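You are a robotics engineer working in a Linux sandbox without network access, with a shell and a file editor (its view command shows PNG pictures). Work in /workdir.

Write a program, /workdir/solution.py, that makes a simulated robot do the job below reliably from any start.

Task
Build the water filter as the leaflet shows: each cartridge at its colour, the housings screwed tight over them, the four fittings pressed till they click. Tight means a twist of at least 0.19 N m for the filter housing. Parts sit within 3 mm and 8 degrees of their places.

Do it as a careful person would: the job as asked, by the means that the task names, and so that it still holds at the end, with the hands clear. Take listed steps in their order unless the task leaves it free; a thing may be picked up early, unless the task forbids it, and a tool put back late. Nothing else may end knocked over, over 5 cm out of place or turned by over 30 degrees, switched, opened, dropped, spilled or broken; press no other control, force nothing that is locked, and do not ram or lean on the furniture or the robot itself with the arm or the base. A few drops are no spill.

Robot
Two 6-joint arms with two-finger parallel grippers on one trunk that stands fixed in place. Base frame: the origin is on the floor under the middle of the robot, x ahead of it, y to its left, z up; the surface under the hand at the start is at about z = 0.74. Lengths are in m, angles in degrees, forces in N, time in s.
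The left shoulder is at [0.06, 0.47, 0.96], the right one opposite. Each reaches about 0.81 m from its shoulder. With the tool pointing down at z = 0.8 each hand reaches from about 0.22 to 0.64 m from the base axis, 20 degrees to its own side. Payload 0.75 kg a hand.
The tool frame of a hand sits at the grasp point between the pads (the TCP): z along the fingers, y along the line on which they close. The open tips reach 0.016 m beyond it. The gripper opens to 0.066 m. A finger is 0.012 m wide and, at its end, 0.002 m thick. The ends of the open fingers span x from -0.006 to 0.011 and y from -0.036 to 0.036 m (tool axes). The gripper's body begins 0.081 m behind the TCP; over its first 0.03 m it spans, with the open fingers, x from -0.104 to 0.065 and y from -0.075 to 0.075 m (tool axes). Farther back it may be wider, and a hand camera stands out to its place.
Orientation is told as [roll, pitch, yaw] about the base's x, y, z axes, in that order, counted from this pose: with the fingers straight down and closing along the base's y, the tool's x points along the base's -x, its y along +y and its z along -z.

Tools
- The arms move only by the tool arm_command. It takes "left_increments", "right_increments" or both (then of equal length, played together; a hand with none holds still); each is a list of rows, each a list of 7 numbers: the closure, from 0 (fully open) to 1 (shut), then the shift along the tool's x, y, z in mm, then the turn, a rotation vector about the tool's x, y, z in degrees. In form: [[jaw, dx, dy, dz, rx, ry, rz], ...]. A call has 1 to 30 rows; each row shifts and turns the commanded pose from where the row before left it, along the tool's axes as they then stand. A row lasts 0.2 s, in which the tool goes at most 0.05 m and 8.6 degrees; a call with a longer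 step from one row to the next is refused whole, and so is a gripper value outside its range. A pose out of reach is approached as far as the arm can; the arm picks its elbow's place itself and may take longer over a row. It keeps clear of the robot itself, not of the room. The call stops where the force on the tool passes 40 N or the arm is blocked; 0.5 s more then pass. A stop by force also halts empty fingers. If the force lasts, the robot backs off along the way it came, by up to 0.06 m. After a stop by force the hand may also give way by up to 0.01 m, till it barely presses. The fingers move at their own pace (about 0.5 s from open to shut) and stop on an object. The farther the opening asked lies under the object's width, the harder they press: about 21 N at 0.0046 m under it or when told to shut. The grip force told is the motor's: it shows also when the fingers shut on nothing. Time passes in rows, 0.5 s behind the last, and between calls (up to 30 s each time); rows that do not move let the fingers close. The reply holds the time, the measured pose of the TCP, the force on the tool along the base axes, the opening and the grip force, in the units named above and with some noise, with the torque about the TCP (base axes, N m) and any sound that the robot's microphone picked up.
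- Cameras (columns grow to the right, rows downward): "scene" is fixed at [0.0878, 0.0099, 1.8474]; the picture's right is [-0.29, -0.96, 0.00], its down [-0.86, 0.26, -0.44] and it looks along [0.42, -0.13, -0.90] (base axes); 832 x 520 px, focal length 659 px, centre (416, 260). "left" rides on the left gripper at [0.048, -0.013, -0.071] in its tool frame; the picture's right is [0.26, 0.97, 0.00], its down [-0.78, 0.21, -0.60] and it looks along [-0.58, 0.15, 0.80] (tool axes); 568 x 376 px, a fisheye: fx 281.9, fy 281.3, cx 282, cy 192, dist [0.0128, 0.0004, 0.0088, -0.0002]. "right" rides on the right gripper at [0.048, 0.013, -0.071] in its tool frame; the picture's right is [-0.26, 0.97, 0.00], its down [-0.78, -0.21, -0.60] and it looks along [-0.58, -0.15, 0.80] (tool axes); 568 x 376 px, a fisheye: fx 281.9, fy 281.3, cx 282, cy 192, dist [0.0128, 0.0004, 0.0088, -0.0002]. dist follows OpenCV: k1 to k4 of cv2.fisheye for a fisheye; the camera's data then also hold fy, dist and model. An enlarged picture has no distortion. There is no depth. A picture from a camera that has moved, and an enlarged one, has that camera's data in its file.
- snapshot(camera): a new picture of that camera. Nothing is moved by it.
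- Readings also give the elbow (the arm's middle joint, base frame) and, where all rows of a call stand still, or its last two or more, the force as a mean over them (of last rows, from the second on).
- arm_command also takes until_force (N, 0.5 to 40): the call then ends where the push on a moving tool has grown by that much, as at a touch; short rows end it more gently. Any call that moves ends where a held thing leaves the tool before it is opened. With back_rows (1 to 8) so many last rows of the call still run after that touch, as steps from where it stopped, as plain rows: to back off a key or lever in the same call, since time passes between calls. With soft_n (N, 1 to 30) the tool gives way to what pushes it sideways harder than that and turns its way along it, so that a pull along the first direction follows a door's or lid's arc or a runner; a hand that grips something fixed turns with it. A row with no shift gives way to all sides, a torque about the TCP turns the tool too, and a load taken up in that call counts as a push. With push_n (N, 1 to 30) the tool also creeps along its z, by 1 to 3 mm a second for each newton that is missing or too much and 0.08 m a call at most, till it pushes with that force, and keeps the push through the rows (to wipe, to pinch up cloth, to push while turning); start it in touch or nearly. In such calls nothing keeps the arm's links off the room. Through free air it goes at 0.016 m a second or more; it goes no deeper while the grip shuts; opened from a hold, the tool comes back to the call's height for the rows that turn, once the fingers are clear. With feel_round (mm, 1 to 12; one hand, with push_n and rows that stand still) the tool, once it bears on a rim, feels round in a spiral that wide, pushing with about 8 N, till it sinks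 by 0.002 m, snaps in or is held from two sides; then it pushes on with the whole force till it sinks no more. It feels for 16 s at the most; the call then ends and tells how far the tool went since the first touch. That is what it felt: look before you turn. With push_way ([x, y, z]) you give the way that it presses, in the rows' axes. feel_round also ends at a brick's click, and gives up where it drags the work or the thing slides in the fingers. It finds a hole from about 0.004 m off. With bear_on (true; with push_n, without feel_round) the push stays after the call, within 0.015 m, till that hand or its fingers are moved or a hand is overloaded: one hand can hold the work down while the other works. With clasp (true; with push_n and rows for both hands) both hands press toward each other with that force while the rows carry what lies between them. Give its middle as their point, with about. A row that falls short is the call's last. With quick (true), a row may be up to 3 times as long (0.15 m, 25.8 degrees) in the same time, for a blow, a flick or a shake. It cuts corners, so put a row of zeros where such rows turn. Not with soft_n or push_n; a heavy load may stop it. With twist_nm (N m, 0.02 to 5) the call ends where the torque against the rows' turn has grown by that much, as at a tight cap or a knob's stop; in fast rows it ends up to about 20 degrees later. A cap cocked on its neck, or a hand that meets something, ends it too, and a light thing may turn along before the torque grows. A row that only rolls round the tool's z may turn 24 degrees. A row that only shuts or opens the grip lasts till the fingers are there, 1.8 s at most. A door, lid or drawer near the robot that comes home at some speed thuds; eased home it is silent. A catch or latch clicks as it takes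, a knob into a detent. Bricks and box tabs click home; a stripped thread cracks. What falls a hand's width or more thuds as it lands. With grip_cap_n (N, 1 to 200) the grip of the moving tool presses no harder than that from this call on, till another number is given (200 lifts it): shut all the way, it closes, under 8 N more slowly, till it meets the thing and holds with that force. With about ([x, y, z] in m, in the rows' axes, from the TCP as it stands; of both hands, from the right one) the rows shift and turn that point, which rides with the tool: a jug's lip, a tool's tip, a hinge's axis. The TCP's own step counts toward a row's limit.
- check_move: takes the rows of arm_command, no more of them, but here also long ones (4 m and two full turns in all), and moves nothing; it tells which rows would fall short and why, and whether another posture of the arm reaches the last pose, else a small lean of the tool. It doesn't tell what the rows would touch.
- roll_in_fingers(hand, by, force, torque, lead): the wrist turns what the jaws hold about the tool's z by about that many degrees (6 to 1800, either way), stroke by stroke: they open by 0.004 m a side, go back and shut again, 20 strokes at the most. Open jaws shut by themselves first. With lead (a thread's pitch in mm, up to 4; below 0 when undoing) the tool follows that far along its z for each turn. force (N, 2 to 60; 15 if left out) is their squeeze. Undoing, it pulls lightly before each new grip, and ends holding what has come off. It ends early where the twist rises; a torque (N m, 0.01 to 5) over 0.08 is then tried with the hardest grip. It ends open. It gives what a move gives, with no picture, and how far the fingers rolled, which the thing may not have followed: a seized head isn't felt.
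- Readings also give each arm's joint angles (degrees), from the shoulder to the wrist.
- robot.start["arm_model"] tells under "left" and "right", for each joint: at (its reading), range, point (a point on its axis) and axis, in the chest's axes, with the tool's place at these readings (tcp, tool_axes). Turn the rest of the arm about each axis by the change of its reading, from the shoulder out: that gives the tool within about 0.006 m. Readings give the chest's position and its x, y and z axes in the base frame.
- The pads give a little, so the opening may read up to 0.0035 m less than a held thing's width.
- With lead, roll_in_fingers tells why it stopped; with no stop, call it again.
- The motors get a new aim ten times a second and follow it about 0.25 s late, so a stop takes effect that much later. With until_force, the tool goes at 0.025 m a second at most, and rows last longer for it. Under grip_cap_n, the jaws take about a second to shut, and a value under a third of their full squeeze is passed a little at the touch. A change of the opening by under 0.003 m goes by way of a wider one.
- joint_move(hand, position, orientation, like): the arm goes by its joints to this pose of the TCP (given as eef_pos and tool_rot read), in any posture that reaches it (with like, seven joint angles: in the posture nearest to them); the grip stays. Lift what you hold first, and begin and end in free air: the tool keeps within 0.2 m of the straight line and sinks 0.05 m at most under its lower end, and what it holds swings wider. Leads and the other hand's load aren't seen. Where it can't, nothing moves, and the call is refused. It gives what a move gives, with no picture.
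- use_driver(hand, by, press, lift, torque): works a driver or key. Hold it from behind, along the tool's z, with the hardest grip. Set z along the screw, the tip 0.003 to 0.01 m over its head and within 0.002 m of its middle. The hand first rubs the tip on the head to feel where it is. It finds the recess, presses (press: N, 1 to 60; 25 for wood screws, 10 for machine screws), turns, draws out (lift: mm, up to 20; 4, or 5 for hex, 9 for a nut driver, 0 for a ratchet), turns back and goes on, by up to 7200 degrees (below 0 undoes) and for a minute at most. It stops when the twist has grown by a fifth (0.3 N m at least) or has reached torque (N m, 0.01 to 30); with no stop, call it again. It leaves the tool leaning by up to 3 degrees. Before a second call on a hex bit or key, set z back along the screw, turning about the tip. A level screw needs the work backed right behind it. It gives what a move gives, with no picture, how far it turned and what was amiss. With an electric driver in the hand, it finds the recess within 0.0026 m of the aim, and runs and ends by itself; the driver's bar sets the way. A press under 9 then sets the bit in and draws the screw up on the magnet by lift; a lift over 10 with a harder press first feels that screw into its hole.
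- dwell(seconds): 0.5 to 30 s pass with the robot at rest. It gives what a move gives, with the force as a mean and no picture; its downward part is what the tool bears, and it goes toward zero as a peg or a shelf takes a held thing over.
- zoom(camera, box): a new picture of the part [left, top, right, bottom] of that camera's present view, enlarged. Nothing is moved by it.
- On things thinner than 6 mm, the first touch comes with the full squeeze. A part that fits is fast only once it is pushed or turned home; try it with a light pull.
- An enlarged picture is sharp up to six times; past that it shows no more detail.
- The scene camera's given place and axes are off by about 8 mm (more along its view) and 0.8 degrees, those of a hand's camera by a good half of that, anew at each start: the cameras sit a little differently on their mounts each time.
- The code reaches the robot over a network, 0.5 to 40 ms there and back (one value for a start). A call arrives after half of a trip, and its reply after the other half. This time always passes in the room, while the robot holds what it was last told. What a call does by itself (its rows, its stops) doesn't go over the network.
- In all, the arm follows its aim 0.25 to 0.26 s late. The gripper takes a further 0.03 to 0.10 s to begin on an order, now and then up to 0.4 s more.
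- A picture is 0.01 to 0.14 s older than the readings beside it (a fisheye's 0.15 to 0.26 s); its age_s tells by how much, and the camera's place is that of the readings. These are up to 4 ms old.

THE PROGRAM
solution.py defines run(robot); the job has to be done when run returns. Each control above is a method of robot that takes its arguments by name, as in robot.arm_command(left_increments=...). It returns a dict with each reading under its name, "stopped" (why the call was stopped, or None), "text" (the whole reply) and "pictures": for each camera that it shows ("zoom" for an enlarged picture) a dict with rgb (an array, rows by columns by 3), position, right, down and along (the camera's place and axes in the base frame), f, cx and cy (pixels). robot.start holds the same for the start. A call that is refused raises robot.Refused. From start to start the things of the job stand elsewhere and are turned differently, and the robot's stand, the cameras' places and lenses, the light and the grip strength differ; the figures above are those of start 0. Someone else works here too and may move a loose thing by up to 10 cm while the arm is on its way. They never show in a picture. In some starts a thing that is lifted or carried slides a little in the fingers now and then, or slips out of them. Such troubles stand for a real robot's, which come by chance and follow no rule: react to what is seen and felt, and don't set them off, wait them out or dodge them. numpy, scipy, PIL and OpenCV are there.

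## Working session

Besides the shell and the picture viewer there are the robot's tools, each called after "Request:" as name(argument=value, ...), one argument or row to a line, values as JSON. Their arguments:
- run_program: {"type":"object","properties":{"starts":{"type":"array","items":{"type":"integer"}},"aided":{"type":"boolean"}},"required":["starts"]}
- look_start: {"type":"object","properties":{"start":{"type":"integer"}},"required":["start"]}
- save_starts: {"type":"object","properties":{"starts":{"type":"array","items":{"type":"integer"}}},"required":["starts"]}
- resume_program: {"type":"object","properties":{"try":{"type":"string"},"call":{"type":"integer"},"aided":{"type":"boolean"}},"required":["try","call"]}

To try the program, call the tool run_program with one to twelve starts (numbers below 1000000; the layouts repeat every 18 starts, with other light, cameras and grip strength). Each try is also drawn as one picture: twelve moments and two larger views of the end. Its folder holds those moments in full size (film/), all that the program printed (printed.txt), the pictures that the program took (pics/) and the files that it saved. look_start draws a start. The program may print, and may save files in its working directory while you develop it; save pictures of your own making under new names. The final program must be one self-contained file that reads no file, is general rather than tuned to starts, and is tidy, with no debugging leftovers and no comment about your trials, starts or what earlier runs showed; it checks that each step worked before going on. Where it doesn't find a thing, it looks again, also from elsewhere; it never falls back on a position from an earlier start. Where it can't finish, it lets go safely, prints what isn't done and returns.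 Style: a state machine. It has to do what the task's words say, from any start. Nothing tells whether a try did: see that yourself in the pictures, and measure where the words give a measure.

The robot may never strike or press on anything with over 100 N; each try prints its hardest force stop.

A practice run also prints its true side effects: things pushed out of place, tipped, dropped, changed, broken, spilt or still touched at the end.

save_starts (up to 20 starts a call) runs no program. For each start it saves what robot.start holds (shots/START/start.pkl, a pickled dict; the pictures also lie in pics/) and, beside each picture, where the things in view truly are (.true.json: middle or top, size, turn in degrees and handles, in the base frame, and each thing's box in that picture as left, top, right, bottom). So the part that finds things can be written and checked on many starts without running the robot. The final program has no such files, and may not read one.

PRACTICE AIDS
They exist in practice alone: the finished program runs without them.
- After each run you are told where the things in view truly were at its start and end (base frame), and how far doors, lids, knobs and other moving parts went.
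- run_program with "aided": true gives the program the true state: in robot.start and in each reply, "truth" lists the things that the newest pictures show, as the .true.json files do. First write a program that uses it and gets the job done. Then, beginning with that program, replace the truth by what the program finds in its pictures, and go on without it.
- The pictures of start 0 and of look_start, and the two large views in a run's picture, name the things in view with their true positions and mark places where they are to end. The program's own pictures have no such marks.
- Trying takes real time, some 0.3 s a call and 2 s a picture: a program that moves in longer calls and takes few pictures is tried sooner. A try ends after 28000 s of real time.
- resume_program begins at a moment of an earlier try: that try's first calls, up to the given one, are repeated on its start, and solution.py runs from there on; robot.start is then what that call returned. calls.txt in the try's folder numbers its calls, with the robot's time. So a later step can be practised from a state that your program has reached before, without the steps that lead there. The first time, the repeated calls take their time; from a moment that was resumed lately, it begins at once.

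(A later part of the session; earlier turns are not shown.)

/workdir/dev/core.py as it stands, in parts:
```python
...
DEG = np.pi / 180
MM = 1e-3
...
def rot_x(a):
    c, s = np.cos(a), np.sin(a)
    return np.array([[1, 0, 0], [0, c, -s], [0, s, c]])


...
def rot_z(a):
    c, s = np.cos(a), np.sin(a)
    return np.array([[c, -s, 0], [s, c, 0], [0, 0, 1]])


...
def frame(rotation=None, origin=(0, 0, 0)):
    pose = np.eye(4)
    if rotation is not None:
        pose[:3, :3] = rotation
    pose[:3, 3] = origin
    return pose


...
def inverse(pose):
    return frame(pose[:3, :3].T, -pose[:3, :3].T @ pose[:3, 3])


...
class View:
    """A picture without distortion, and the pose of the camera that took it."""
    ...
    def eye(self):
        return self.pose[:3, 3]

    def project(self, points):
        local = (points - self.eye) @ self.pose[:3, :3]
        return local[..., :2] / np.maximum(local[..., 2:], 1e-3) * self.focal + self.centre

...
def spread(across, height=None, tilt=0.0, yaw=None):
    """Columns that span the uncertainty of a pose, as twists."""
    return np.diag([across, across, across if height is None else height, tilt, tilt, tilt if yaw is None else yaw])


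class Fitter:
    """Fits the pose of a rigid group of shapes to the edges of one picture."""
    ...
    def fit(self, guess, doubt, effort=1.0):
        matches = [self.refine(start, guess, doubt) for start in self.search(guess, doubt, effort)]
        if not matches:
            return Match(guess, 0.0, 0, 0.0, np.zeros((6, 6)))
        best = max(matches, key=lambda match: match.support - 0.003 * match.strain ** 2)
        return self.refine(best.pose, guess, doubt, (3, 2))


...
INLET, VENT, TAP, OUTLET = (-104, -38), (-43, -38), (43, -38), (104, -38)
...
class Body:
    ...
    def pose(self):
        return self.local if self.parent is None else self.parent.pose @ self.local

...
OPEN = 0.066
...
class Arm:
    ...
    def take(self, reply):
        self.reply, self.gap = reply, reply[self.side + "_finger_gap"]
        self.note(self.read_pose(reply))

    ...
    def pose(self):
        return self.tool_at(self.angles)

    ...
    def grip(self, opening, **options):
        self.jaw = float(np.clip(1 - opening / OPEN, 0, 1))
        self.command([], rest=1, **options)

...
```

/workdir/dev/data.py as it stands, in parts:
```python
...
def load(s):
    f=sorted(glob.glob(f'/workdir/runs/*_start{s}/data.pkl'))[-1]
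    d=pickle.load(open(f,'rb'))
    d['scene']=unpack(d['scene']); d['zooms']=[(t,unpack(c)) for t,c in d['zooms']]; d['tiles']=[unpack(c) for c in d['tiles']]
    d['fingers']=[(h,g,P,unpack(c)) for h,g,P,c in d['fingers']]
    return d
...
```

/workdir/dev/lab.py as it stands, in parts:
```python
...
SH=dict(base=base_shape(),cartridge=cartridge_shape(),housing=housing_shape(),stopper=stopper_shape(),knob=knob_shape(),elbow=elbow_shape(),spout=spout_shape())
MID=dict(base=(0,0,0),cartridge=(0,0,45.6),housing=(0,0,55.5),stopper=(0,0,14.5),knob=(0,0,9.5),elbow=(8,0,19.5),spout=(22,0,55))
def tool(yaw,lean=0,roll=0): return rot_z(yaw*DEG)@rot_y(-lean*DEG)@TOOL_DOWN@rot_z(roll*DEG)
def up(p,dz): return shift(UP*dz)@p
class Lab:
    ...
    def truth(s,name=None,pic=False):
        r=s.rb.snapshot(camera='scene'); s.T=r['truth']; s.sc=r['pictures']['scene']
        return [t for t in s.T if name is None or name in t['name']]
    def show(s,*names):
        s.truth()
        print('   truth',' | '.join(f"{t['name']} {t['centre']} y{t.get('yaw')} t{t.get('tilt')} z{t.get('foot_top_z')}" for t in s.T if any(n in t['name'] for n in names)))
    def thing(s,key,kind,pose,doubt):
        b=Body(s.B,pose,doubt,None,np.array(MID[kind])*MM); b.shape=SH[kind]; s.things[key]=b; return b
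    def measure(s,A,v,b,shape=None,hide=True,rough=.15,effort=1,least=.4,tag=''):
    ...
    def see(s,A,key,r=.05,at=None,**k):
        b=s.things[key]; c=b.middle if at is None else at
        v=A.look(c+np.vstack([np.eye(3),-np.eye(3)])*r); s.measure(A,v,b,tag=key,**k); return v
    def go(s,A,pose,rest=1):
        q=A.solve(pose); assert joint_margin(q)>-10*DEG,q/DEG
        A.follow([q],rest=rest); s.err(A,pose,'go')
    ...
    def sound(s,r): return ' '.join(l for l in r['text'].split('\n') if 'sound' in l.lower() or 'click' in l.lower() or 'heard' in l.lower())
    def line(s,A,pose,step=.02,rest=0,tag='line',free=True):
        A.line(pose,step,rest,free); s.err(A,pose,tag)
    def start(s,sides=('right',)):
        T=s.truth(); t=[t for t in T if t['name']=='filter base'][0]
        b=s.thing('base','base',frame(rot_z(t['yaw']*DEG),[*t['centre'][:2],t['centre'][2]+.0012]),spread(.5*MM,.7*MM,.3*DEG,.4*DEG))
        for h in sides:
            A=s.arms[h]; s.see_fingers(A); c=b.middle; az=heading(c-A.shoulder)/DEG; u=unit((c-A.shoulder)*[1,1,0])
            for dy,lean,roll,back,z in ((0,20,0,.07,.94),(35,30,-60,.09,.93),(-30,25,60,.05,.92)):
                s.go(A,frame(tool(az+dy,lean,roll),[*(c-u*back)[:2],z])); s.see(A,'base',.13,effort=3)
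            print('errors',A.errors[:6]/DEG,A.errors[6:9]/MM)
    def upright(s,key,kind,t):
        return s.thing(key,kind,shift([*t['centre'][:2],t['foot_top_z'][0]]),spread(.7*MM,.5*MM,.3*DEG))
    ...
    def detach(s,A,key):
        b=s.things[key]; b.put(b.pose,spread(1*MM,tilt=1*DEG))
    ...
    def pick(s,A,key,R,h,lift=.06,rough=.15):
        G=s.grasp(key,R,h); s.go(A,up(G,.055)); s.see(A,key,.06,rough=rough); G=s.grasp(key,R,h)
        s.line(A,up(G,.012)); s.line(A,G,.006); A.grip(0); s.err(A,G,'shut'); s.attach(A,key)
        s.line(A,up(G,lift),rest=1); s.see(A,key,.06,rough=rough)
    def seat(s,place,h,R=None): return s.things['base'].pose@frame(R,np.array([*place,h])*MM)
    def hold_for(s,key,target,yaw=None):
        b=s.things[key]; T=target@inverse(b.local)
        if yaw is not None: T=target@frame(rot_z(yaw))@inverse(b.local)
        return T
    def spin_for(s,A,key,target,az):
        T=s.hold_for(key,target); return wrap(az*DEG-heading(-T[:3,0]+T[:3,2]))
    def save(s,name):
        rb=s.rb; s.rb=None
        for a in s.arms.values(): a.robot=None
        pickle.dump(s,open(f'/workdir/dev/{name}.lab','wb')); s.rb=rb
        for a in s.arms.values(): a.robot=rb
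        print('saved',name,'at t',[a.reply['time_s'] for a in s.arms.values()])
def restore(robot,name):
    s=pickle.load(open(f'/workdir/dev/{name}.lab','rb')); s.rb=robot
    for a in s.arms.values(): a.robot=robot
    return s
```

Request:
resume_program(
  try="011_start0",
  call=43,
  aided=true,
)

```text
start 0: the program ran to its end; ended at 86 s after 36 calls; force stops 0; side effects: wf housing0 is still touched; picture: runs/012_start0/film.png
truly, at the start (base frame, m): filter base middle [0.417, -0.107, 0.778], turned 19.0 degrees; sediment cartridge middle [0.359, 0.043, 0.795], turned -155.0 degrees; carbon cartridge middle [0.497, 0.166, 0.795], turned 13.0 degrees; fine cartridge middle [0.569, 0.124, 0.795], turned 22.0 degrees; filter housing middle [0.45, -0.27, 0.804], turned 97.0 degrees; filter housing middle [0.53, -0.4, 0.804], turned -90.0 degrees; filter housing middle [0.738, -0.334, 0.795], turned 111.0 degrees; vent stopper middle [0.296, 0.081, 0.754], turned -150.0 degrees; tap knob middle [0.528, -0.297, 0.758], turned -172.0 degrees; inlet elbow middle [0.651, 0.129, 0.757], turned -102.0 degrees; spout middle [0.365, -0.357, 0.759], turned 12.0 degrees; folded teal t-shirt middle [0.423, -0.558, 0.771], turned -89.0 degrees; folded teal t-shirt middle [0.416, -0.553, 0.75], turned -91.0 degrees; red long-sleeved top middle [0.55, 0.298, 0.768], its own corners (two of the hem, then the upper outer ends) [[0.563, 0.214, 0.744], [0.519, 0.223, 0.741], [0.477, 0.302, 0.755], [0.548, 0.358, 0.755]], the middle of its top edge [0.469, 0.319, 0.753], 15% lying open; water filter parts board middle [0.48, -0.12, 0.752], turned -90.0 degrees; yellow t-shirt middle [0.643, -0.545, 0.769], its own corners (two of the hem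, then the upper outer ends) [[0.692, -0.565, 0.742], [0.626, -0.56, 0.741], [0.558, -0.565, 0.741], [0.709, -0.507, 0.741]], the middle of its top edge [0.589, -0.53, 0.762], 20% lying open
truly, at the end (base frame, m): filter base middle [0.418, -0.105, 0.779], turned 18.0 degrees; sediment cartridge middle [0.328, -0.108, 0.836], turned -164.0 degrees; carbon cartridge middle [0.499, 0.167, 0.795], turned 12.0 degrees; fine cartridge middle [0.571, 0.125, 0.795], turned 22.0 degrees; filter housing middle [0.328, -0.108, 0.839], turned 133.0 degrees; filter housing middle [0.531, -0.399, 0.804], turned -90.0 degrees; filter housing middle [0.738, -0.334, 0.795], turned 111.0 degrees; vent stopper middle [0.296, 0.081, 0.754], turned -150.0 degrees; tap knob middle [0.529, -0.296, 0.758], turned -172.0 degrees; inlet elbow middle [0.653, 0.13, 0.757], turned -102.0 degrees; spout middle [0.366, -0.355, 0.759], turned 12.0 degrees; water filter parts board middle [0.481, -0.119, 0.752], turned -90.0 degrees; red long-sleeved top middle [0.55, 0.298, 0.768], its own corners (two of the hem, then the upper outer ends) [[0.563, 0.214, 0.744], [0.519, 0.223, 0.741], [0.477, 0.302, 0.755], [0.548, 0.358, 0.755]], the middle of its top edge [0.469, 0.319, 0.753], 15% lying open
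841] -170.0 2 [0.785, 0.898] b [0.418, -0.105, 0.779] 18.0
cw t 69.8 pos [0.3259, -0.0997, 0.8763] J6 85.2 F [-6.5, -1.4, 11.0] T [0.06, -0.08, 0.04] gap 0.0547   | h [0.327, -0.108, 0.841] 120.0 2 [0.784, 0.897] b [0.418, -0.105, 0.779] 18.0
cw t 71.8 pos [0.3279, -0.0993, 0.8752] J6 155.6 F [-6.0, 0.0, 14.1] T [-0.2, -0.14, 0.02] gap 0.0544   | h [0.327, -0.108, 0.841] 50.0 2 [0.784, 0.897] b [0.418, -0.105, 0.779] 18.0
open t 72.7 pos [0.3315, -0.1034, 0.8672] J6 155.8 F [-0.5, -0.4, 1.9] T [-0.05, 0.05, -0.04] gap 0.0659   | h [0.329, -0.11, 0.842] 50.0 0 [0.787, 0.898] b [0.418, -0.106, 0.778] 18.0
back t 76.1 pos [0.3324, -0.104, 0.8658] J6 -123.0 F [0.0, 0.1, 1.7] T [0.03, -0.01, 0.03] gap 0.0659   | h [0.329, -0.11, 0.842] 50.0 0 [0.787, 0.898] b [0.418, -0.106, 0.778] 18.0
shut t 77.5 pos [0.3322, -0.1037, 0.8657] J6 -123.8 F [0.0, 1.5, 3.3] T [-0.33, -0.09, -0.02] gap 0.0545   | h [0.329, -0.111, 0.842] 50.0 0 [0.787, 0.898] b [0.418, -0.106, 0.778] 18.0
cw t 79.5 pos [0.3286, -0.1026, 0.863] J6 -54.4 F [-6.2, -4.2, 17.3] T [-0.21, 0.23, 0.09] gap 0.0545   | h [0.327, -0.108, 0.84] -18.0 2 [0.783, 0.897] b [0.418, -0.105, 0.779] 18.0
cw t 81.5 pos [0.3269, -0.1024, 0.8623] J6 15.3 F [-9.3, -3.2, 12.2] T [-0.42, -0.04, 0.08] gap 0.0545   | h [0.328, -0.108, 0.84] -88.0 2 [0.784, 0.897] b [0.418, -0.105, 0.779] 18.0
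cw t 83.5 pos [0.3266, -0.0997, 0.8615] J6 85.3 F [-7.5, -2.4, 10.6] T [-0.1, 0.05, 0.03] gap 0.0547   | h [0.328, -0.108, 0.84] -158.0 2 [0.783, 0.896] b [0.418, -0.105, 0.779] 18.0
cw t 85.5 pos [0.3285, -0.0989, 0.8598] J6 155.3 F [-5.0, 0.8, 12.7] T [-0.14, -0.09, 0.02] gap 0.0546   | h [0.328, -0.108, 0.839] 133.0 2 [0.783, 0.895] b [0.418, -0.105, 0.779] 18.0
time_s: 85.5
left_eef_pos: [0.3955, 0.605, 0.9643]
left_tool_rot: [-0.9, 1.8, 0.1]
left_contact_force: [0.2, 0.1, -0.1]
left_wrist_torque: [0.02, -0.01, 0.03]
left_finger_gap: 0.0661
left_finger_force: 0.1
left_joint angles: [-22.0, 4.4, 0.0, 103.1, 0.1, 74.5, -22.0]
left_elbow: [0.1374, 0.4999, 1.2541]
right_eef_pos: [0.3285, -0.0989, 0.8598]
right_tool_rot: [4.1, -0.4, -97.5]
right_contact_force: [-5.0, 0.8, 12.7]
right_wrist_torque: [-0.14, -0.09, 0.02]
right_finger_gap: 0.0546
right_finger_force: 20.4
right_joint angles: [55.8, 26.8, 0.0, 91.4, -4.4, 60.4, 155.3]
right_elbow: [0.1651, -0.3126, 1.2015]
right joints allow a turn about the tool's z of: [20.0, -330.0]
chest position: [-0.0004, -0.0, 0.96]
chest axes: [[1.0, 0.0, 0.0003], [0.0, 1.0, 0.0], [-0.0003, 0.0, 1.0]]
```

```bash
cd /workdir; head -12 runs/012_start0/printed.txt | cut -c1-260; ls pics | head -100
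```

```text
s t 53.6 pos [0.3285, -0.1002, 0.891] J6 5.9 F [-6.2, -0.9, 14.9] T [-0.46, 0.05, -0.03] gap 0.0556   | h [0.326, -0.11, 0.843] 120.0 2 [0.787, 0.9] b [0.417, -0.107, 0.779] 19.0
cw t 55.2 pos [0.3291, -0.1015, 0.8899] J6 55.3 F [-4.0, -1.5, 13.2] T [-0.08, 0.21, 0.02] gap 0.0557   | h [0.326, -0.109, 0.843] 70.0 2 [0.786, 0.899] b [0.416, -0.106, 0.779] 19.0
cw t 56.8 pos [0.3286, -0.1037, 0.8885] J6 105.3 F [-7.6, -7.0, 16.4] T [0.08, 0.13, 0.09] gap 0.0551   | h [0.326, -0.109, 0.842] 21.0 2 [0.786, 0.899] b [0.417, -0.106, 0.779] 19.0
cw t 58.3 pos [0.3268, -0.1035, 0.8874] J6 155.3 F [-6.4, -4.2, 18.4] T [-0.25, 0.11, 0.1] gap 0.0556   | h [0.327, -0.108, 0.842] -29.0 2 [0.785, 0.899] b [0.417, -0.105, 0.779] 18.0
open t 59.1 pos [0.33, -0.1041, 0.8816] J6 155.6 F [-2.6, -2.1, 0.8] T [-0.02, 0.07, -0.01] gap 0.066   | h [0.329, -0.111, 0.844] -29.0 0 [0.788, 0.899] b [0.418, -0.106, 0.778] 18.0
back t 62.5 pos [0.3314, -0.104, 0.881] J6 -123.2 F [-0.3, 0.3, 0.7] T [-0.15, 0.03, 0.01] gap 0.066   | h [0.329, -0.111, 0.844] -29.0 0 [0.788, 0.899] b [0.418, -0.106, 0.778] 18.0
shut t 63.9 pos [0.3315, -0.1036, 0.8808] J6 -123.8 F [0.5, 1.5, 4.8] T [-0.27, 0.04, 0.01] gap 0.0544   | h [0.329, -0.111, 0.844] -29.0 0 [0.788, 0.899] b [0.418, -0.106, 0.778] 18.0
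cw t 65.9 pos [0.3279, -0.1023, 0.8782] J6 -54.6 F [-5.4, -2.7, 16.0] T [-0.07, 0.21, 0.05] gap 0.0544   | h [0.327, -0.108, 0.842] -99.0 2 [0.785, 0.898] b [0.417, -0.105, 0.779] 18.0
cw t 67.8 pos [0.3265, -0.102, 0.8774] J6 15.6 F [-8.0, -2.0, 13.2] T [-0.37, -0.02, 0.05] gap 0.0544   | h [0.327, -0.108, 0.841] -170.0 2 [0.785, 0.898] b [0.418, -0.105, 0.779] 18.0
cw t 69.8 pos [0.3259, -0.0997, 0.8763] J6 85.2 F [-6.5, -1.4, 11.0] T [0.06, -0.08, 0.04] gap 0.0547   | h [0.327, -0.108, 0.841] 120.0 2 [0.784, 0.897] b [0.418, -0.105, 0.779] 18.0
cw t 71.8 pos [0.3279, -0.0993, 0.8752] J6 155.6 F [-6.0, 0.0, 14.1] T [-0.2, -0.14, 0.02] gap 0.0544   | h [0.327, -0.108, 0.841] 50.0 2 [0.784, 0.897] b [0.418, -0.105, 0.779] 18.0
open t 72.7 pos [0.3315, -0.1034, 0.8672] J6 155.8 F [-0.5, -0.4, 1.9] T [-0.05, 0.05, -0.04] gap 0.0659   | h [0.329, -0.11, 0.842] 50.0 0 [0.787, 0.898] b [0.418, -0.106, 0.778] 18.0
a.png
b.png
housing.png
m0.png
m1.png
m2.png
spout.png
stopper.png
```

```bash
cd /workdir; tail -3 runs/012_start0/calls.txt
cat > solution.py <<'E'
import sys; sys.path.insert(0,'/workdir/dev')
from lab import *
def run(robot):
    L=restore(robot,'h0'); A=L.arms['right']
    def st(tag,r,tr=True):
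        A.take(r); x=''
        if tr:
            t=[t for t in L.truth() if t['name']=='filter housing' and t['centre'][1]>-.2][0]; b=[t for t in L.T if t['name']=='filter base'][0]
            x=f"| h {t['centre']} {t['yaw']} {t['tilt']} b {b['centre']} {b['yaw']}"
        print(tag,r['time_s'],'J6',r['right_joint angles'][-1],'F',r['right_contact_force'],'T',r['right_wrist_torque'][2],A.gap,r['stopped'] or '',L.sound(r),x)
    st('open',robot.arm_command(right_increments=[[0,0,0,0,0,0,0],[0,0,0,-17,0,0,0]]))
    for n in range(5):
        j=A.reply['right_joint angles'][-1]
        robot.arm_command(right_increments=[[0,0,0,0,0,0,(-150-j)/14]]*14)
        robot.arm_command(right_increments=[[1,0,0,0,0,0,0]])
        for k in range(3):
            r=robot.arm_command(right_increments=[[1,0,0,.05,0,0,10]]*10,twist_nm=.2); st('cw',r,False)
            if r['stopped']: break
        stop=r['stopped']
        if stop:
            for k in range(8): st('more',robot.arm_command(right_increments=[[1,0,0,0,0,0,1]]+[[1,0,0,0,0,0,0]]*2),k%4==3)
        st('open',robot.arm_command(right_increments=[[0,0,0,0,0,0,0]]))
        if stop: break
E
```

```text
77 83.5 s snapshot
78 85.5 s arm_command
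79 85.5 s snapshot
```

Request:
resume_program(
  try="012_start0",
  call=79,
  aided=true,
)

```text
start 0: the program ran to its end; ended at 118 s after 24 calls; force stops 0; side effects: none; picture: runs/013_start0/film.png
truly, at the start (base frame, m): filter base middle [0.417, -0.107, 0.778], turned 19.0 degrees; sediment cartridge middle [0.359, 0.043, 0.795], turned -155.0 degrees; carbon cartridge middle [0.497, 0.166, 0.795], turned 13.0 degrees; fine cartridge middle [0.569, 0.124, 0.795], turned 22.0 degrees; filter housing middle [0.45, -0.27, 0.804], turned 97.0 degrees; filter housing middle [0.53, -0.4, 0.804], turned -90.0 degrees; filter housing middle [0.738, -0.334, 0.795], turned 111.0 degrees; vent stopper middle [0.296, 0.081, 0.754], turned -150.0 degrees; tap knob middle [0.528, -0.297, 0.758], turned -172.0 degrees; inlet elbow middle [0.651, 0.129, 0.757], turned -102.0 degrees; spout middle [0.365, -0.357, 0.759], turned 12.0 degrees; folded teal t-shirt middle [0.423, -0.558, 0.771], turned -89.0 degrees; folded teal t-shirt middle [0.416, -0.553, 0.75], turned -91.0 degrees; red long-sleeved top middle [0.55, 0.298, 0.768], its own corners (two of the hem, then the upper outer ends) [[0.563, 0.214, 0.744], [0.519, 0.223, 0.741], [0.477, 0.302, 0.755], [0.548, 0.358, 0.755]], the middle of its top edge [0.469, 0.319, 0.753], 15% lying open; water filter parts board middle [0.48, -0.12, 0.752], turned -90.0 degrees; yellow t-shirt middle [0.643, -0.545, 0.769], its own corners (two of the hem, then the upper outer ends) [[0.692, -0.565, 0.742], [0.626, -0.56, 0.741], [0.558, -0.565, 0.741], [0.709, -0.507, 0.741]], the middle of its top edge [0.589, -0.53, 0.762], 20% lying open
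truly, at the end (base frame, m): filter base middle [0.417, -0.107, 0.778], turned 19.0 degrees; sediment cartridge middle [0.328, -0.112, 0.838], turned -164.0 degrees; carbon cartridge middle [0.499, 0.167, 0.795], turned 12.0 degrees; fine cartridge middle [0.571, 0.125, 0.795], turned 22.0 degrees; filter housing middle [0.328, -0.112, 0.839], turned 127.0 degrees; filter housing middle [0.531, -0.399, 0.804], turned -90.0 degrees; filter housing middle [0.738, -0.334, 0.795], turned 111.0 degrees; vent stopper middle [0.296, 0.081, 0.754], turned -150.0 degrees; tap knob middle [0.529, -0.296, 0.758], turned -172.0 degrees; inlet elbow middle [0.654, 0.13, 0.757], turned -102.0 degrees; spout middle [0.366, -0.355, 0.759], turned 12.0 degrees; water filter parts board middle [0.482, -0.119, 0.752], turned -90.0 degrees; red long-sleeved top middle [0.55, 0.298, 0.768], its own corners (two of the hem, then the upper outer ends) [[0.563, 0.214, 0.744], [0.519, 0.223, 0.741], [0.477, 0.302, 0.755], [0.548, 0.358, 0.755]], the middle of its top edge [0.469, 0.319, 0.753], 15% lying open
open 86.7 J6 156.1 F [-1.8, -2.4, -2.9] T 0.04 0.0658   | h [0.33, -0.11, 0.841] 133.0 0 b [0.419, -0.106, 0.778] 18.0
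cw 94.0 J6 -50.4 F [1.4, 1.7, -1.6] T 0.05 0.0551   
cw 96.5 J6 49.1 F [2.0, -0.9, 0.3] T 0.07 0.0548   
cw 99.0 J6 149.6 F [-4.6, -1.6, 2.0] T 0.08 0.0544   
open 100.3 J6 149.8 F [-0.2, 1.5, -0.4] T -0.02 0.0659   | h [0.328, -0.112, 0.839] -152.0 0 b [0.417, -0.107, 0.778] 19.0
cw 107.6 J6 -68.7 F [-3.2, -3.6, 1.0] T -0.29 0.0546 stopped in row 10 (right hand): the torque grew by the amount asked; the commanded pose is now the measured one  
more 108.7 J6 -68.8 F [-2.9, -4.1, -0.8] T -0.11 0.0546   
more 109.8 J6 -68.8 F [0.2, 0.5, 3.3] T 0.12 0.0546   
more 111.0 J6 -68.4 F [0.2, 0.9, 1.7] T 0.27 0.0546   
more 112.1 J6 -67.6 F [-1.4, -2.0, 0.4] T 0.3 0.0546   | h [0.328, -0.112, 0.838] 131.0 0 b [0.417, -0.107, 0.779] 19.0
more 113.2 J6 -66.4 F [-0.5, -0.3, 0.5] T 0.31 0.0546   
more 114.3 J6 -65.7 F [1.9, 3.8, 2.5] T 0.31 0.0546   
more 115.5 J6 -64.6 F [1.7, 2.7, 1.6] T 0.31 0.0546   
more 116.6 J6 -63.4 F [1.0, 2.9, 1.8] T 0.34 0.0546   | h [0.327, -0.111, 0.838] 127.0 1 b [0.417, -0.107, 0.779] 19.0
open 117.6 J6 -62.2 F [1.0, 2.3, 1.7] T -0.01 0.0662   | h [0.328, -0.112, 0.839] 127.0 0 b [0.417, -0.107, 0.778] 19.0
```

```bash
cd /workdir; tail -1 runs/013_start0/calls.txt
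cat > solution.py <<'E'
import sys; sys.path.insert(0,'/workdir/dev')
from lab import *
def run(robot):
    L=restore(robot,'h0'); A=L.arms['right']
    def st(tag,r,tr=True):
        A.take(r); x=''
        if tr:
            t=[t for t in L.truth() if t['name']=='filter housing' and t['centre'][1]>-.2][0]; b=[t for t in L.T if t['name']=='filter base'][0]
            x=f"|h {t['centre'][2]} {t['yaw']} b {b['yaw']}|"
        print(tag,r['right_joint angles'][-1],r['right_wrist_torque'][2],(r['stopped'] or '')[:20],L.sound(r),x,end='; ')
    st('shut',robot.arm_command(right_increments=[[1,0,0,0,0,0,0]]))
    for k in range(6): st('',robot.arm_command(right_increments=[[1,0,0,0,0,0,-5]]*3),k==5)
    print()
    for k in range(44):
        st('',robot.arm_command(right_increments=[[1,0,0,0,0,0,5]]),k%6==5)
E
```

```text
103 117.6 s snapshot
```

Request:
resume_program(
  try="013_start0",
  call=103,
  aided=true,
)

```text
start 0: the program ran to its end; ended at 161 s after 60 calls; force stops 0; side effects: wf housing0 is still touched; picture: runs/014_start0/film.png
truly, at the start (base frame, m): filter base middle [0.417, -0.107, 0.778], turned 19.0 degrees; sediment cartridge middle [0.359, 0.043, 0.795], turned -155.0 degrees; carbon cartridge middle [0.497, 0.166, 0.795], turned 13.0 degrees; fine cartridge middle [0.569, 0.124, 0.795], turned 22.0 degrees; filter housing middle [0.45, -0.27, 0.804], turned 97.0 degrees; filter housing middle [0.53, -0.4, 0.804], turned -90.0 degrees; filter housing middle [0.738, -0.334, 0.795], turned 111.0 degrees; vent stopper middle [0.296, 0.081, 0.754], turned -150.0 degrees; tap knob middle [0.528, -0.297, 0.758], turned -172.0 degrees; inlet elbow middle [0.651, 0.129, 0.757], turned -102.0 degrees; spout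 middle [0.365, -0.357, 0.759], turned 12.0 degrees; folded teal t-shirt middle [0.423, -0.558, 0.771], turned -89.0 degrees; folded teal t-shirt middle [0.416, -0.553, 0.75], turned -91.0 degrees; red long-sleeved top middle [0.55, 0.298, 0.768], its own corners (two of the hem, then the upper outer ends) [[0.563, 0.214, 0.744], [0.519, 0.223, 0.741], [0.477, 0.302, 0.755], [0.548, 0.358, 0.755]], the middle of its top edge [0.469, 0.319, 0.753], 15% lying open; water filter parts board middle [0.48, -0.12, 0.752], turned -90.0 degrees; yellow t-shirt middle [0.643, -0.545, 0.769], its own corners (two of the hem, then the upper outer ends) [[0.692, -0.565, 0.742], [0.626, -0.56, 0.741], [0.558, -0.565, 0.741], [0.709, -0.507, 0.741]], the middle of its top edge [0.589, -0.53, 0.762], 20% lying open
truly, at the end (base frame, m): filter base middle [0.456, -0.102, 0.778], turned 14.0 degrees; sediment cartridge middle [0.366, -0.1, 0.838], turned -168.0 degrees; carbon cartridge middle [0.542, 0.165, 0.795], turned 12.0 degrees; fine cartridge middle [0.614, 0.122, 0.795], turned 22.0 degrees; filter housing middle [0.367, -0.1, 0.839], turned 116.0 degrees; filter housing middle [0.567, -0.402, 0.804], turned -91.0 degrees; filter housing middle [0.738, -0.334, 0.795], turned 111.0 degrees; vent stopper middle [0.296, 0.081, 0.754], turned -150.0 degrees; tap knob middle [0.567, -0.299, 0.758], turned -173.0 degrees; inlet elbow middle [0.696, 0.127, 0.757], turned -102.0 degrees; spout middle [0.403, -0.356, 0.759], turned 12.0 degrees; water filter parts board middle [0.522, -0.121, 0.752], turned -91.0 degrees; red long-sleeved top middle [0.55, 0.298, 0.768], its own corners (two of the hem, then the upper outer ends) [[0.563, 0.214, 0.744], [0.519, 0.223, 0.741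], [0.477, 0.302, 0.755], [0.548, 0.358, 0.755]], the middle of its top edge [0.469, 0.319, 0.753], 15% lying open
shut -62.2 -0.02   |h 0.839 127.0 b 19.0|;  -76.4 -0.14   ;  -91.7 -0.03   ;  -106.9 -0.06   ;  -121.8 -0.06   ;  -136.8 -0.09   ;  -151.7 -0.06   |h 0.839 -143.0 b 19.0|; 
 -147.6 0.1   ;  -142.5 0.07   ;  -137.5 0.06   ;  -132.7 0.03   ;  -127.5 0.08   ;  -122.8 0.09   |h 0.839 -172.0 b 19.0|;  -117.8 0.1   ;  -112.9 0.09   ;  -107.9 0.13   ;  -103.0 0.12   ;  -98.0 0.08   ;  -92.8 0.14   |h 0.838 158.0 b 19.0|;  -88.0 0.11   ;  -82.9 0.12   ;  -78.4 0.17   ;  -73.4 0.23   ;  -68.6 0.29   ;  -64.0 0.32   |h 0.838 129.0 b 19.0|;  -59.3 0.37   ;  -54.8 0.59   ;  -50.8 0.86   ;  -44.8 0.68   ;  -39.3 0.54   ;  -34.4 0.65   |h 0.838 119.0 b 18.0|;  -29.2 0.35   ;  -23.6 0.32   ;  -19.2 0.51   ;  -14.5 0.66   ;  -9.8 0.64   ;  -3.7 0.45   |h 0.838 116.0 b 15.0|;  1.1 0.44   ;  5.2 0.5   ;  10.9 0.5   ;  14.7 0.69   ;  21.4 0.33   ;  26.0 0.54   |h 0.839 115.0 b 13.0|;  30.7 0.5   ;  36.8 0.25   ;  42.4 0.11   ;  47.2 0.02   ;  47.6 -0.01 stopped in row 1 (ri  ;  52.0 0.06   |h 0.839 116.0 b 14.0|;  56.7 0.06   ;  61.5 0.1   ;
```

```bash
cd /workdir
cat dev/fit_parts.py dev/data.py dev/shapefit.py; python3 - <<'E'
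import json
t=json.load(open('/workdir/shots/0/pics/000_scene.true.json'))
t=t if isinstance(t,list) else t.get('things',t)
for x in t:
    if any(k in x['name'] for k in ('spout','elbow','base','knob','stopper','board')): print(x)
E
```

```text
from shapefit import *
import pickle,sys,time
def stem(p): return [(0,p['r0']),(p['c0'],p['rs']),(p['hs'],p['rs'])]
def stopper(p): return Shape().lathe(stem(p)+[(p['h1'],p['r']),(p['h2'],p['r']),(p['h'],p['rt'])],creases=(5,))
def knob(p): return Shape().lathe([(0,p['r0']),(p['h1'],p['r']),(p['h2'],p['r']),(p['h'],p['rt'])],tone=-1)
def elbow(p):
    S=Shape().lathe(stem(p)+[(p['hs']+.01,p['rb']),(p['h1'],p['r']),(p['h2'],p['r']),(p['h'],p['rt'])])
    return S.lathe([(0,p['rn']),(p['n1'],p['rn']),(p['n1']+.01,p['rc']),(p['n2'],p['rc'])],(0,0,p['hn']),(1,0,0),creases=(2,))
def spout(p):
    S=Shape().lathe(stem(p)+[(p['hs']+.01,p['r']),(p['h1'],p['r']),(p['h2'],p['r2']),(p['h2']+.01,p['rt']),(p['ha'],p['rt'])])
    a=np.arange(9)*p['A']/26/8; pts=np.c_[p['R']*(1-np.cos(a)),0*a,p['ha']+p['Rz']*np.sin(a)]
    for u,v in zip(pts,pts[1:]): S.lathe([(0,p['rt']),(norm(v-u),p['rt'])],u,v-u)
    del S.rings[-17:-1]
    return S
def cart(p): return Shape().lathe([(0,p['r']),(p['h'],p['r'])],creases=(0,1)).ring((0,0,p['h']),p['rc'])
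def housing(p):
    S=Shape().lathe([(0,p['rr']),(p['h1'],p['rr'])],creases=(1,))
    S.lathe([(p['h1'],p['r']),(p['h2'],p['r2']),(p['h3'],p['r3']),(p['h'],p['rt'])],clear=True)
    return S.lathe([(p['h1'],p['i']),(p['g2'],p['i2']),(p['g3'],p['i3'])])
st=dict(r0=3.5,c0=1.5,rs=4.8,hs=12.5)
P={'stopper':(stopper,dict(st,h1=16,r=8,h2=28,h=29,rt=7),'h1 r h2 h rt rs hs'),
 'knob':(knob,dict(r0=12,h1=1,r=12.8,h2=17.5,h=19,rt=11.5),'r0 r h2 h rt'),
 'elbow':(elbow,dict(st,rb=8,h1=13.5,r=9,h2=38,h=39,rt=8,rn=7.7,n1=22.5,rc=6,n2=25,hn=31),'r0 rs hs rb r h2 h rt rn n1 rc n2 hn'),
 'spout':(spout,dict(st,r=12.5,h1=29,h2=35,r2=6,rt=4.7,ha=80,R=26,Rz=26,A=90),'r0 rs hs r h1 h2 r2 rt ha R Rz A'),
 'cartridge':(cart,dict(r=19.3,h=92,rc=8.5),'r h rc'),
 'housing':(housing,dict(rr=28,h1=14.3,r=26.5,r2=26.5,h2=104,h3=109,r3=23.5,h=111,rt=18,i=23.7,i2=23.7,g2=103,g3=108,i3=19),'rr h1 r r2 h2 h3 r3 h rt i i2 g2 g3 i3')}
def views(name):
    for s in data.avail():
        for t,c in data.load(s)['zooms']:
            if name in t['name']: yield t,View(c),0
    for s in (2,6,8,10,15):
        log,truth=pickle.load(open(f'../runs/007_start{s}/calib.pkl','rb'))
        for h,tag,cmd,r,c in log:
            if isinstance(tag,dict) and name in tag['name']: yield tag,View(data.unpack(c)),1
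if __name__=='__main__':
  ims=[]
  for name in sys.argv[1:]:
    make,par,free=P[name]; S=make(par); items=[]
    mid=np.array({'elbow':(8,0,19.5),'spout':(22,0,55)}.get(name,(0,0,par.get('h',0)/2)))*MM
    for t,v,hand in views(name):
        lying=t['tilt']>45
        if not lying and t['tilt']>3: continue
        Rs=[rot_z(y)@rot_x(c*np.pi/2) for y in np.arange(12)*np.pi/6 for c in (1,-1)] if lying else [np.eye(3)]
        if lying and name=='housing': Rs=Rs[::2]
        db=spread(.008,.004,.06 if lying else .02,.2 if lying else .02)
        F=Fitter(v,[(S,np.eye(4))],mid)
        ms=[(F.fit(frame(R,t['centre']-R@mid),db,1 if lying else 2)) for R in Rs]
        m=max(ms,key=lambda m:m.support*(m.count>60))
        if m.support>.45 and m.count>60: items.append([v,m.pose,m.pose,spread(.004,.002,.06 if lying else .015),()])
    items=items[-22:]
    par=shapefit(make,par,free.split(),items,reach=(5,4,3,3,3,2)); par=shapefit(make,par,free.split(),items,iters=4,reach=(3,2,2,2))
    ims+=[draw(Fitter(i[0],[(make(par),np.eye(4))],mid),i[1],size=380,step=7) for i in (items[0],items[5],items[-3],items[-1])]
  data.grid(ims,4,out='/workdir/pics/%s.png'%sys.argv[1])
import pickle,cv2,glob,numpy as np
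def unpack(c):
    c=dict(c)
    if c['rgb'].ndim<3: c['rgb']=cv2.imdecode(c['rgb'],1)
    return c
def load(s):
    f=sorted(glob.glob(f'/workdir/runs/*_start{s}/data.pkl'))[-1]
    d=pickle.load(open(f,'rb'))
    d['scene']=unpack(d['scene']); d['zooms']=[(t,unpack(c)) for t,c in d['zooms']]; d['tiles']=[unpack(c) for c in d['tiles']]
    d['fingers']=[(h,g,P,unpack(c)) for h,g,P,c in d['fingers']]
    return d
def avail(): return sorted({int(f.split('_start')[1].split('/')[0]) for f in glob.glob('/workdir/runs/*_start*/data.pkl')})
def grid(ims,cols,out='/workdir/pics/a.png',scale=1):
    ims=[cv2.resize(i,None,fx=scale,fy=scale,interpolation=cv2.INTER_AREA) if scale!=1 else i for i in ims]
    h=max(i.shape[0] for i in ims); w=max(i.shape[1] for i in ims)
    W=np.zeros((h*((len(ims)+cols-1)//cols),w*cols,3),np.uint8)
    for k,i in enumerate(ims): W[(k//cols)*h:(k//cols)*h+i.shape[0],(k%cols)*w:(k%cols)*w+i.shape[1]]=i
    cv2.imwrite(out,W[...,::-1])
from kin import rz,proj,D
def ortho(c,ctr,yaw,z,half,ppm,hy=None):
    hy=hy or half
    g=(np.arange(int(half*2*ppm*1000))-half*ppm*1000)/ppm/1000; k=(np.arange(int(hy*2*ppm*1000))-hy*ppm*1000)/ppm/1000
    U,V=np.meshgrid(g,-k); R=rz(yaw*D)
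    P=np.stack([U,V,0*U],-1)@R.T+[ctr[0],ctr[1],z]
    x=proj(c,P).astype(np.float32)
    return cv2.remap(c['rgb'],x[...,0],x[...,1],cv2.INTER_CUBIC)
from core import *
import data
def draw(F,pose,step=5.0,crop=True,size=400,gamma=1):
    v=F.view; p,t,tn=F.outline(pose,step); im=(255*(v.rgb/255.)**gamma).astype(np.uint8)
    if len(p)==0: return cv2.resize(im,(size,size))
    px,al=F.directions(p,t); off,cl=F.offsets(px,al,tn,3)
    lo,hi=px.min(0),px.max(0); c=(lo+hi)/2; h=max(hi-lo)*0.6+5
    if not crop: c=v.size/2; h=max(v.size)/2
    k=size/(2*h); im=cv2.warpAffine(im,np.array([[k,0,size/2-k*c[0]],[0,k,size/2-k*c[1]]]),(size,size),flags=cv2.INTER_CUBIC if k>1 else cv2.INTER_AREA)
    for x,o,w in zip(px,off,cl):
        cv2.circle(im,tuple(np.int32(((x-c)*k+size/2)*16)),14,(0,255,0) if w>0.5 and abs(o)<1 else (255,255,0) if w>0.5 else (255,0,255),-1,cv2.LINE_AA,4)
    return im
def shapefit(make,par,free,items,iters=6,reach=(4,3,3,2,2,2)):
    """items: [view,pose,guess,doubt,hiders]; make(par)->Shape. joint GN over shape params and poses."""
    par=dict(par)
    for it in range(iters):
        S=make(par); H=np.eye(len(free))/3.0**2; g=np.zeros(len(free)); sup=[]
        alt=[make({**par,k:par[k]+0.05}) for k in free]
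        for item in items:
            v,pose,guess,doubt,hid=item
            F=Fitter(v,[(S,np.eye(4))],(0,0,0),hid); m=F.refine(pose,guess,doubt,(reach[it],2)); item[1]=pose=m.pose; sup.append(m.support)
            p,t,tn=F.outline(pose,2.5); px,al=F.directions(p,t); off,cl=F.offsets(px,al,tn,reach[it])
            n=np.c_[-al[:,1],al[:,0]]; J=[]
            for A in alt:
                p2,t2,_=Fitter(v,[(A,np.eye(4))],(0,0,0),hid).outline(pose,2.5)
                d=norm(p[:,None]-p2[None])+0.003*(1-t@t2.T); j=d.argmin(1)
                q=p2[j]+t2[j]*np.sum((p-p2[j])*t2[j],1)[:,None]
                col=np.sum((v.project(q)-px)*n,1)/0.05; col[norm(q-p)>0.12e-3]=0; J.append(col)
            J=np.array(J).T; Jp=F.slopes(p,al,pose[:3,3])@doubt
            w=cl*np.maximum(1-(off/(reach[it]+.5))**2,0)**2
            A=Jp.T@(Jp*w[:,None])+np.eye(Jp.shape[1]); B=Jp.T@(J*w[:,None])
            H+=J.T@(J*w[:,None])-B.T@np.linalg.solve(A,B); g+=J.T@(w*off)-B.T@np.linalg.solve(A,Jp.T@(w*off))
        dx=np.linalg.solve(H,g)
        for k,x in zip(free,dx): par[k]+=float(np.clip(x,-1,1))
    sd=np.sqrt(np.diag(np.linalg.inv(H)))
    print(' '.join(f'{k}={par[k]:.2f}({s:.2f})' for k,s in zip(free,sd)),'| support',np.round(sup,2))
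    return par
{'name': 'filter base', 'centre': [0.417, -0.107, 0.778], 'size': [0.26, 0.124, 0.059], 'yaw': 19.0, 'tilt': 0, 'foot_top_z': [0.749, 0.808], 'box': [365, 281, 515, 446]}
{'name': 'vent stopper', 'centre': [0.296, 0.081, 0.754], 'size': [0.016, 0.016, 0.029], 'yaw': -150.0, 'tilt': 0, 'foot_top_z': [0.74, 0.769], 'box': [343, 457, 354, 469]}
{'name': 'tap knob', 'centre': [0.528, -0.297, 0.758], 'size': [0.026, 0.026, 0.019], 'yaw': -172.0, 'tilt': 0, 'foot_top_z': [0.749, 0.768], 'box': [511, 268, 526, 284]}
{'name': 'inlet elbow', 'centre': [0.651, 0.129, 0.757], 'size': [0.034, 0.018, 0.039], 'yaw': -102.0, 'tilt': 90, 'foot_top_z': [0.747, 0.768], 'box': [266, 268, 285, 290]}
{'name': 'spout', 'centre': [0.365, -0.357, 0.759], 'size': [0.025, 0.069, 0.11], 'yaw': 12.0, 'tilt': 96, 'foot_top_z': [0.74, 0.777], 'box': [569, 316, 610, 378]}
{'name': 'water filter parts board', 'centre': [0.48, -0.12, 0.752], 'size': [0.634, 0.34, 0.025], 'yaw': -90.0, 'tilt': 0, 'foot_top_z': [0.74, 0.765], 'box': [241, 205, 638, 477]}
```

```bash
cd /workdir; cat >> dev/lab.py <<'E'
def press(L,A,key,T,place,steps,name):
    for d in steps:
        A.line(up(T(),d*MM),.003,0,False); r=A.reply
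        p=inverse(L.things['base'].pose)@L.things[key].pose
        print(f'   {d}: at',p[:3,3]/MM-[*place,0],'F',r[A.side+'_contact_force'],A.gap,r['stopped'] or '',L.sound(r))
        if 'click' in r['text']: print([l for l in r['text'].split('\n') if 'click' in l]); break
    L.show(name,'base')
def lying(L,key,kind,t):
    v0=View(L.sc); px=v0.project(np.array(t['centre'])); w=70
    v=View(L.rb.zoom(camera='scene',box=[px[0]-w,px[1]-w*.625,px[0]+w,px[1]+w*.625])['pictures']['zoom'])
    mid=np.array(MID[kind])*MM; F=Fitter(v,[(SH[kind],np.eye(4))],mid,(),.4*MM)
    ms=[F.fit(frame(R,t['centre']-R@mid),spread(.012,.004,.1,.2)) for R in [rot_z(y)@rot_x(c*np.pi/2) for y in np.arange(12)*np.pi/6 for c in (1,-1)]]
    m=max(ms,key=lambda m:m.support*(m.count>60)); print('lying',m.support,m.pose[:3,:3])
    return L.thing(key,kind,frame(m.pose[:3,:3],t['centre']-m.pose[:3,:3]@mid),spread(3*MM,2*MM,3*DEG))
E
cat > solution.py <<'E'
import sys; sys.path.insert(0,'/workdir/dev')
from lab import *
def run(robot):
    L=Lab(robot); L.start(); A=L.arms['right']; base=L.things['base']
    L.upright('s','stopper',[t for t in L.T if 'stopper' in t['name']][0])
    L.upright('k','knob',[t for t in L.T if 'knob' in t['name']][0])
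    L.go(A,frame(tool(58,25),[.36,0,.95])); L.save('c0')
    L.pick(A,'s',tool(66,25),21,.08,.3)
    S=L.seat(VENT,-12.4); sp=L.spin_for(A,'s',S,70); T=lambda:L.hold_for('s',L.seat(VENT,-12.4),sp)
    L.go(A,up(T(),.035)); v=L.see(A,'base',.07,at=S[:3,3]); L.measure(A,v,L.things['s'],tag='s',rough=.3)
    L.line(A,up(T(),.02),.005); L.line(A,up(T(),.015),.003); L.save('s1')
    press(L,A,'s',T,VENT,[12,9,6,3,0,-3,-6,-9,-12,-16,-20],'stopper')
    L.see(A,'s',.03,rough=.3); L.detach(A,'s'); A.grip(OPEN/2); L.line(A,up(A.pose,.05),rest=1); L.see(A,'base',.07,at=S[:3,3]); L.see(A,'s',.03,rough=.3); print((inverse(base.pose)@L.things['s'].pose)[:3,2:].T/MM); L.show('stopper','base')
    A.grip(OPEN/1.5); L.go(A,frame(tool(27,20),[.45,-.25,.92]))
    L.pick(A,'k',tool(20,20),11,.08,.3)
    S=L.seat(TAP,0); sp=L.spin_for(A,'k',S,50); T=lambda:L.hold_for('k',L.seat(TAP,0),sp)
    L.go(A,up(T(),.04)); v=L.see(A,'base',.07,at=S[:3,3]); L.measure(A,v,L.things['k'],tag='k',rough=.3)
    L.line(A,up(T(),.022),.005); L.line(A,up(T(),.017),.003); L.save('k1')
    press(L,A,'k',T,TAP,[14,11,8,5,2,-1,-4,-8,-12,-16,-20],'knob')
    L.see(A,'k',.03,rough=.3); L.detach(A,'k'); A.grip(OPEN/1.5); L.line(A,up(A.pose,.05),rest=1); L.see(A,'base',.07,at=S[:3,3]); L.see(A,'k',.03,rough=.3); print((inverse(base.pose)@L.things['k'].pose)[:3,2:].T/MM); L.show('knob','base'); L.save('k2')
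E
```

```text
(no output)
```

Request:
run_program(
  starts=[0],
  aided=true,
)

```text
start 0: the program ran to its end; ended at 77 s after 70 calls; force stops 0; side effects: wf sediment on the floor; picture: runs/015_start0/film.png
truly, at the start (base frame, m): filter base middle [0.417, -0.107, 0.778], turned 19.0 degrees; sediment cartridge middle [0.359, 0.043, 0.795], turned -155.0 degrees; carbon cartridge middle [0.497, 0.166, 0.795], turned 13.0 degrees; fine cartridge middle [0.569, 0.124, 0.795], turned 22.0 degrees; filter housing middle [0.45, -0.27, 0.804], turned 97.0 degrees; filter housing middle [0.53, -0.4, 0.804], turned -90.0 degrees; filter housing middle [0.738, -0.334, 0.795], turned 111.0 degrees; vent stopper middle [0.296, 0.081, 0.754], turned -150.0 degrees; tap knob middle [0.528, -0.297, 0.758], turned -172.0 degrees; inlet elbow middle [0.651, 0.129, 0.757], turned -102.0 degrees; spout middle [0.365, -0.357, 0.759], turned 12.0 degrees; folded teal t-shirt middle [0.423, -0.558, 0.771], turned -89.0 degrees; folded teal t-shirt middle [0.416, -0.553, 0.75], turned -91.0 degrees; red long-sleeved top middle [0.55, 0.298, 0.768], its own corners (two of the hem, then the upper outer ends) [[0.563, 0.214, 0.744], [0.519, 0.223, 0.741], [0.477, 0.302, 0.755], [0.548, 0.358, 0.755]], the middle of its top edge [0.469, 0.319, 0.753], 15% lying open; water filter parts board middle [0.48, -0.12, 0.752], turned -90.0 degrees; yellow t-shirt middle [0.643, -0.545, 0.769], its own corners (two of the hem, then the upper outer ends) [[0.692, -0.565, 0.742], [0.626, -0.56, 0.741], [0.558, -0.565, 0.741], [0.709, -0.507, 0.741]], the middle of its top edge [0.589, -0.53, 0.762], 20% lying open
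truly, at the end (base frame, m): filter base middle [0.419, -0.104, 0.778], turned 19.0 degrees; carbon cartridge middle [0.499, 0.168, 0.795], turned 13.0 degrees; fine cartridge middle [0.571, 0.126, 0.795], turned 22.0 degrees; filter housing middle [0.452, -0.269, 0.804], turned 95.0 degrees; filter housing middle [0.533, -0.398, 0.804], turned -90.0 degrees; filter housing middle [0.738, -0.334, 0.795], turned 111.0 degrees; vent stopper middle [0.391, -0.154, 0.785], turned -144.0 degrees; tap knob middle [0.53, -0.295, 0.758], turned -172.0 degrees; inlet elbow middle [0.654, 0.132, 0.757], turned -102.0 degrees; spout middle [0.367, -0.354, 0.759], turned 12.0 degrees; water filter parts board middle [0.482, -0.118, 0.752], turned -90.0 degrees; water filter leaflet middle [0.855, -0.047, 0.873], turned -78.0 degrees; red long-sleeved top middle [0.55, 0.298, 0.768], its own corners (two of the hem, then the upper outer ends) [[0.563, 0.214, 0.744], [0.519, 0.223, 0.741], [0.477, 0.302, 0.755], [0.548, 0.358, 0.755]], the middle of its top edge [0.469, 0.319, 0.753], 15% lying open
 y19.0 t0 z[0.749, 0.808] | vent stopper [0.391, -0.154, 0.785] y-144.0 t0 z[0.77, 0.799]
  go t51.8 err [-0.49  1.94 -0.24] [ 0.25 -0.09 -0.18] F [0.1, 0.2, -3.6] gap 0.0437 0.0  
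  go t53.3 err [1.56 2.22 0.19] [0.27 0.27 0.32] F [-6.0, -1.6, 1.7] gap 0.0437 0.1  
   see k sup 0.88 n 106 strain 1.6 [ 0.49 -0.61 -1.34] [-0.   -0.11  0.01]
  line t54.9 err [4.63 1.79 8.6 ] [ 0.49 -0.54 -0.27] F [-2.0, 0.8, 10.9] gap 0.0437 0.0  
  line t56.2 err [ 8.92  5.82 20.98] [ 0.38 -2.75  0.97] F [-3.4, 1.9, 23.6] gap 0.0437 0.1  
  shut t57.6 err [ 8.71  6.28 21.01] [ 0.4  -3.    1.71] F [-4.7, 2.8, 27.5] gap 0.0001 16.2  
  line t59.3 err [-3.69 -0.11 -7.6 ] [ 0.15  1.27 -0.47] F [-0.4, 1.0, -3.2] gap 0.0001 16.3  
   see k sup 0.22 n 114 strain 3.3 [-4.17 -1.99 -1.92] [-0.42  0.41  0.04]
  go t61.2 err [ 0.47 -1.85 -7.84] [-0.87  0.25  0.22] F [-6.3, -5.6, 0.5] gap 0.0001 16.4  
   see base sup 0.85 n 551 strain 3.8 [ 2.09  0.88 -0.48] [ 0.06 -0.11 -0.03]
   see k sup 0.16 n 104 strain 1.9 [0.01 2.69 1.11] [ 0.   -0.14 -0.  ]
  line t63.0 err [-2.72 -1.66 -5.63] [-0.71  0.67 -0.1 ] F [1.2, 0.7, 2.4] gap 0.0001 16.4  
  line t63.9 err [-0.04 -0.36 -0.77] [-0.   -0.06 -0.12] F [1.5, -0.1, 2.3] gap 0.0001 16.6  
saved k1 at t [0.0, 63.9]
   14: at [ 0.54 -0.64 12.82] F [0.5, 1.0, 2.5] 0.0001  
   11: at [-0.69 -0.1   9.31] F [1.1, 1.8, 2.5] 0.0001  
   8: at [0.29 0.33 7.53] F [-6.0, -5.4, 0.9] 0.0001  
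   5: at [-0.56  0.48  4.17] F [1.0, 1.0, 2.5] 0.0001  
   2: at [-1.07  0.41  0.85] F [1.4, 1.3, 3.5] 0.0001  
   -1: at [ 1.01  0.69 -1.31] F [-5.1, -5.1, 2.0] 0.0001  
   -4: at [-0.47  0.41 -5.37] F [1.4, 1.8, 1.6] 0.0001  
   -8: at [-0.19  0.33 -8.44] F [-5.3, -4.7, 1.4] 0.0001  
   -12: at [ 4.19  1.2  -9.51] F [-0.6, -1.7, 2.0] 0.0001  
   -16: at [ -0.04  -0.12 -16.68] F [1.1, 1.5, 2.8] 0.0001  
   -20: at [  0.6    0.11 -18.18] F [-4.8, -3.6, 1.8] 0.0001  
   truth filter base [0.419, -0.104, 0.778] y19.0 t0 z[0.749, 0.808] | tap knob [0.53, -0.295, 0.758] y-172.0 t0 z[0.749, 0.768]
   see k sup 0.00 n 0 strain 0.0 [0. 0. 0.] [0. 0. 0.]
  line t76.8 err [-1.59 -0.28 -2.71] [-0.04  0.35  0.01] F [-0.5, 0.0, -3.6] gap 0.0436 0.0  
   see base sup 0.82 n 525 strain 1.9 [0.9  0.16 0.04] [-0.02 -0.05 -0.04]
   see k sup 0.00 n 0 strain 0.0 [0. 0. 0.] [0. 0. 0.]
[[ -1.68  -3.35 999.99]
 [ 43.25 -37.9  -18.05]]
   truth filter base [0.419, -0.104, 0.778] y19.0 t0 z[0.749, 0.808] | tap knob [0.53, -0.295, 0.758] y-172.0 t0 z[0.749, 0.768]
saved k2 at t [0.0, 76.8]
```

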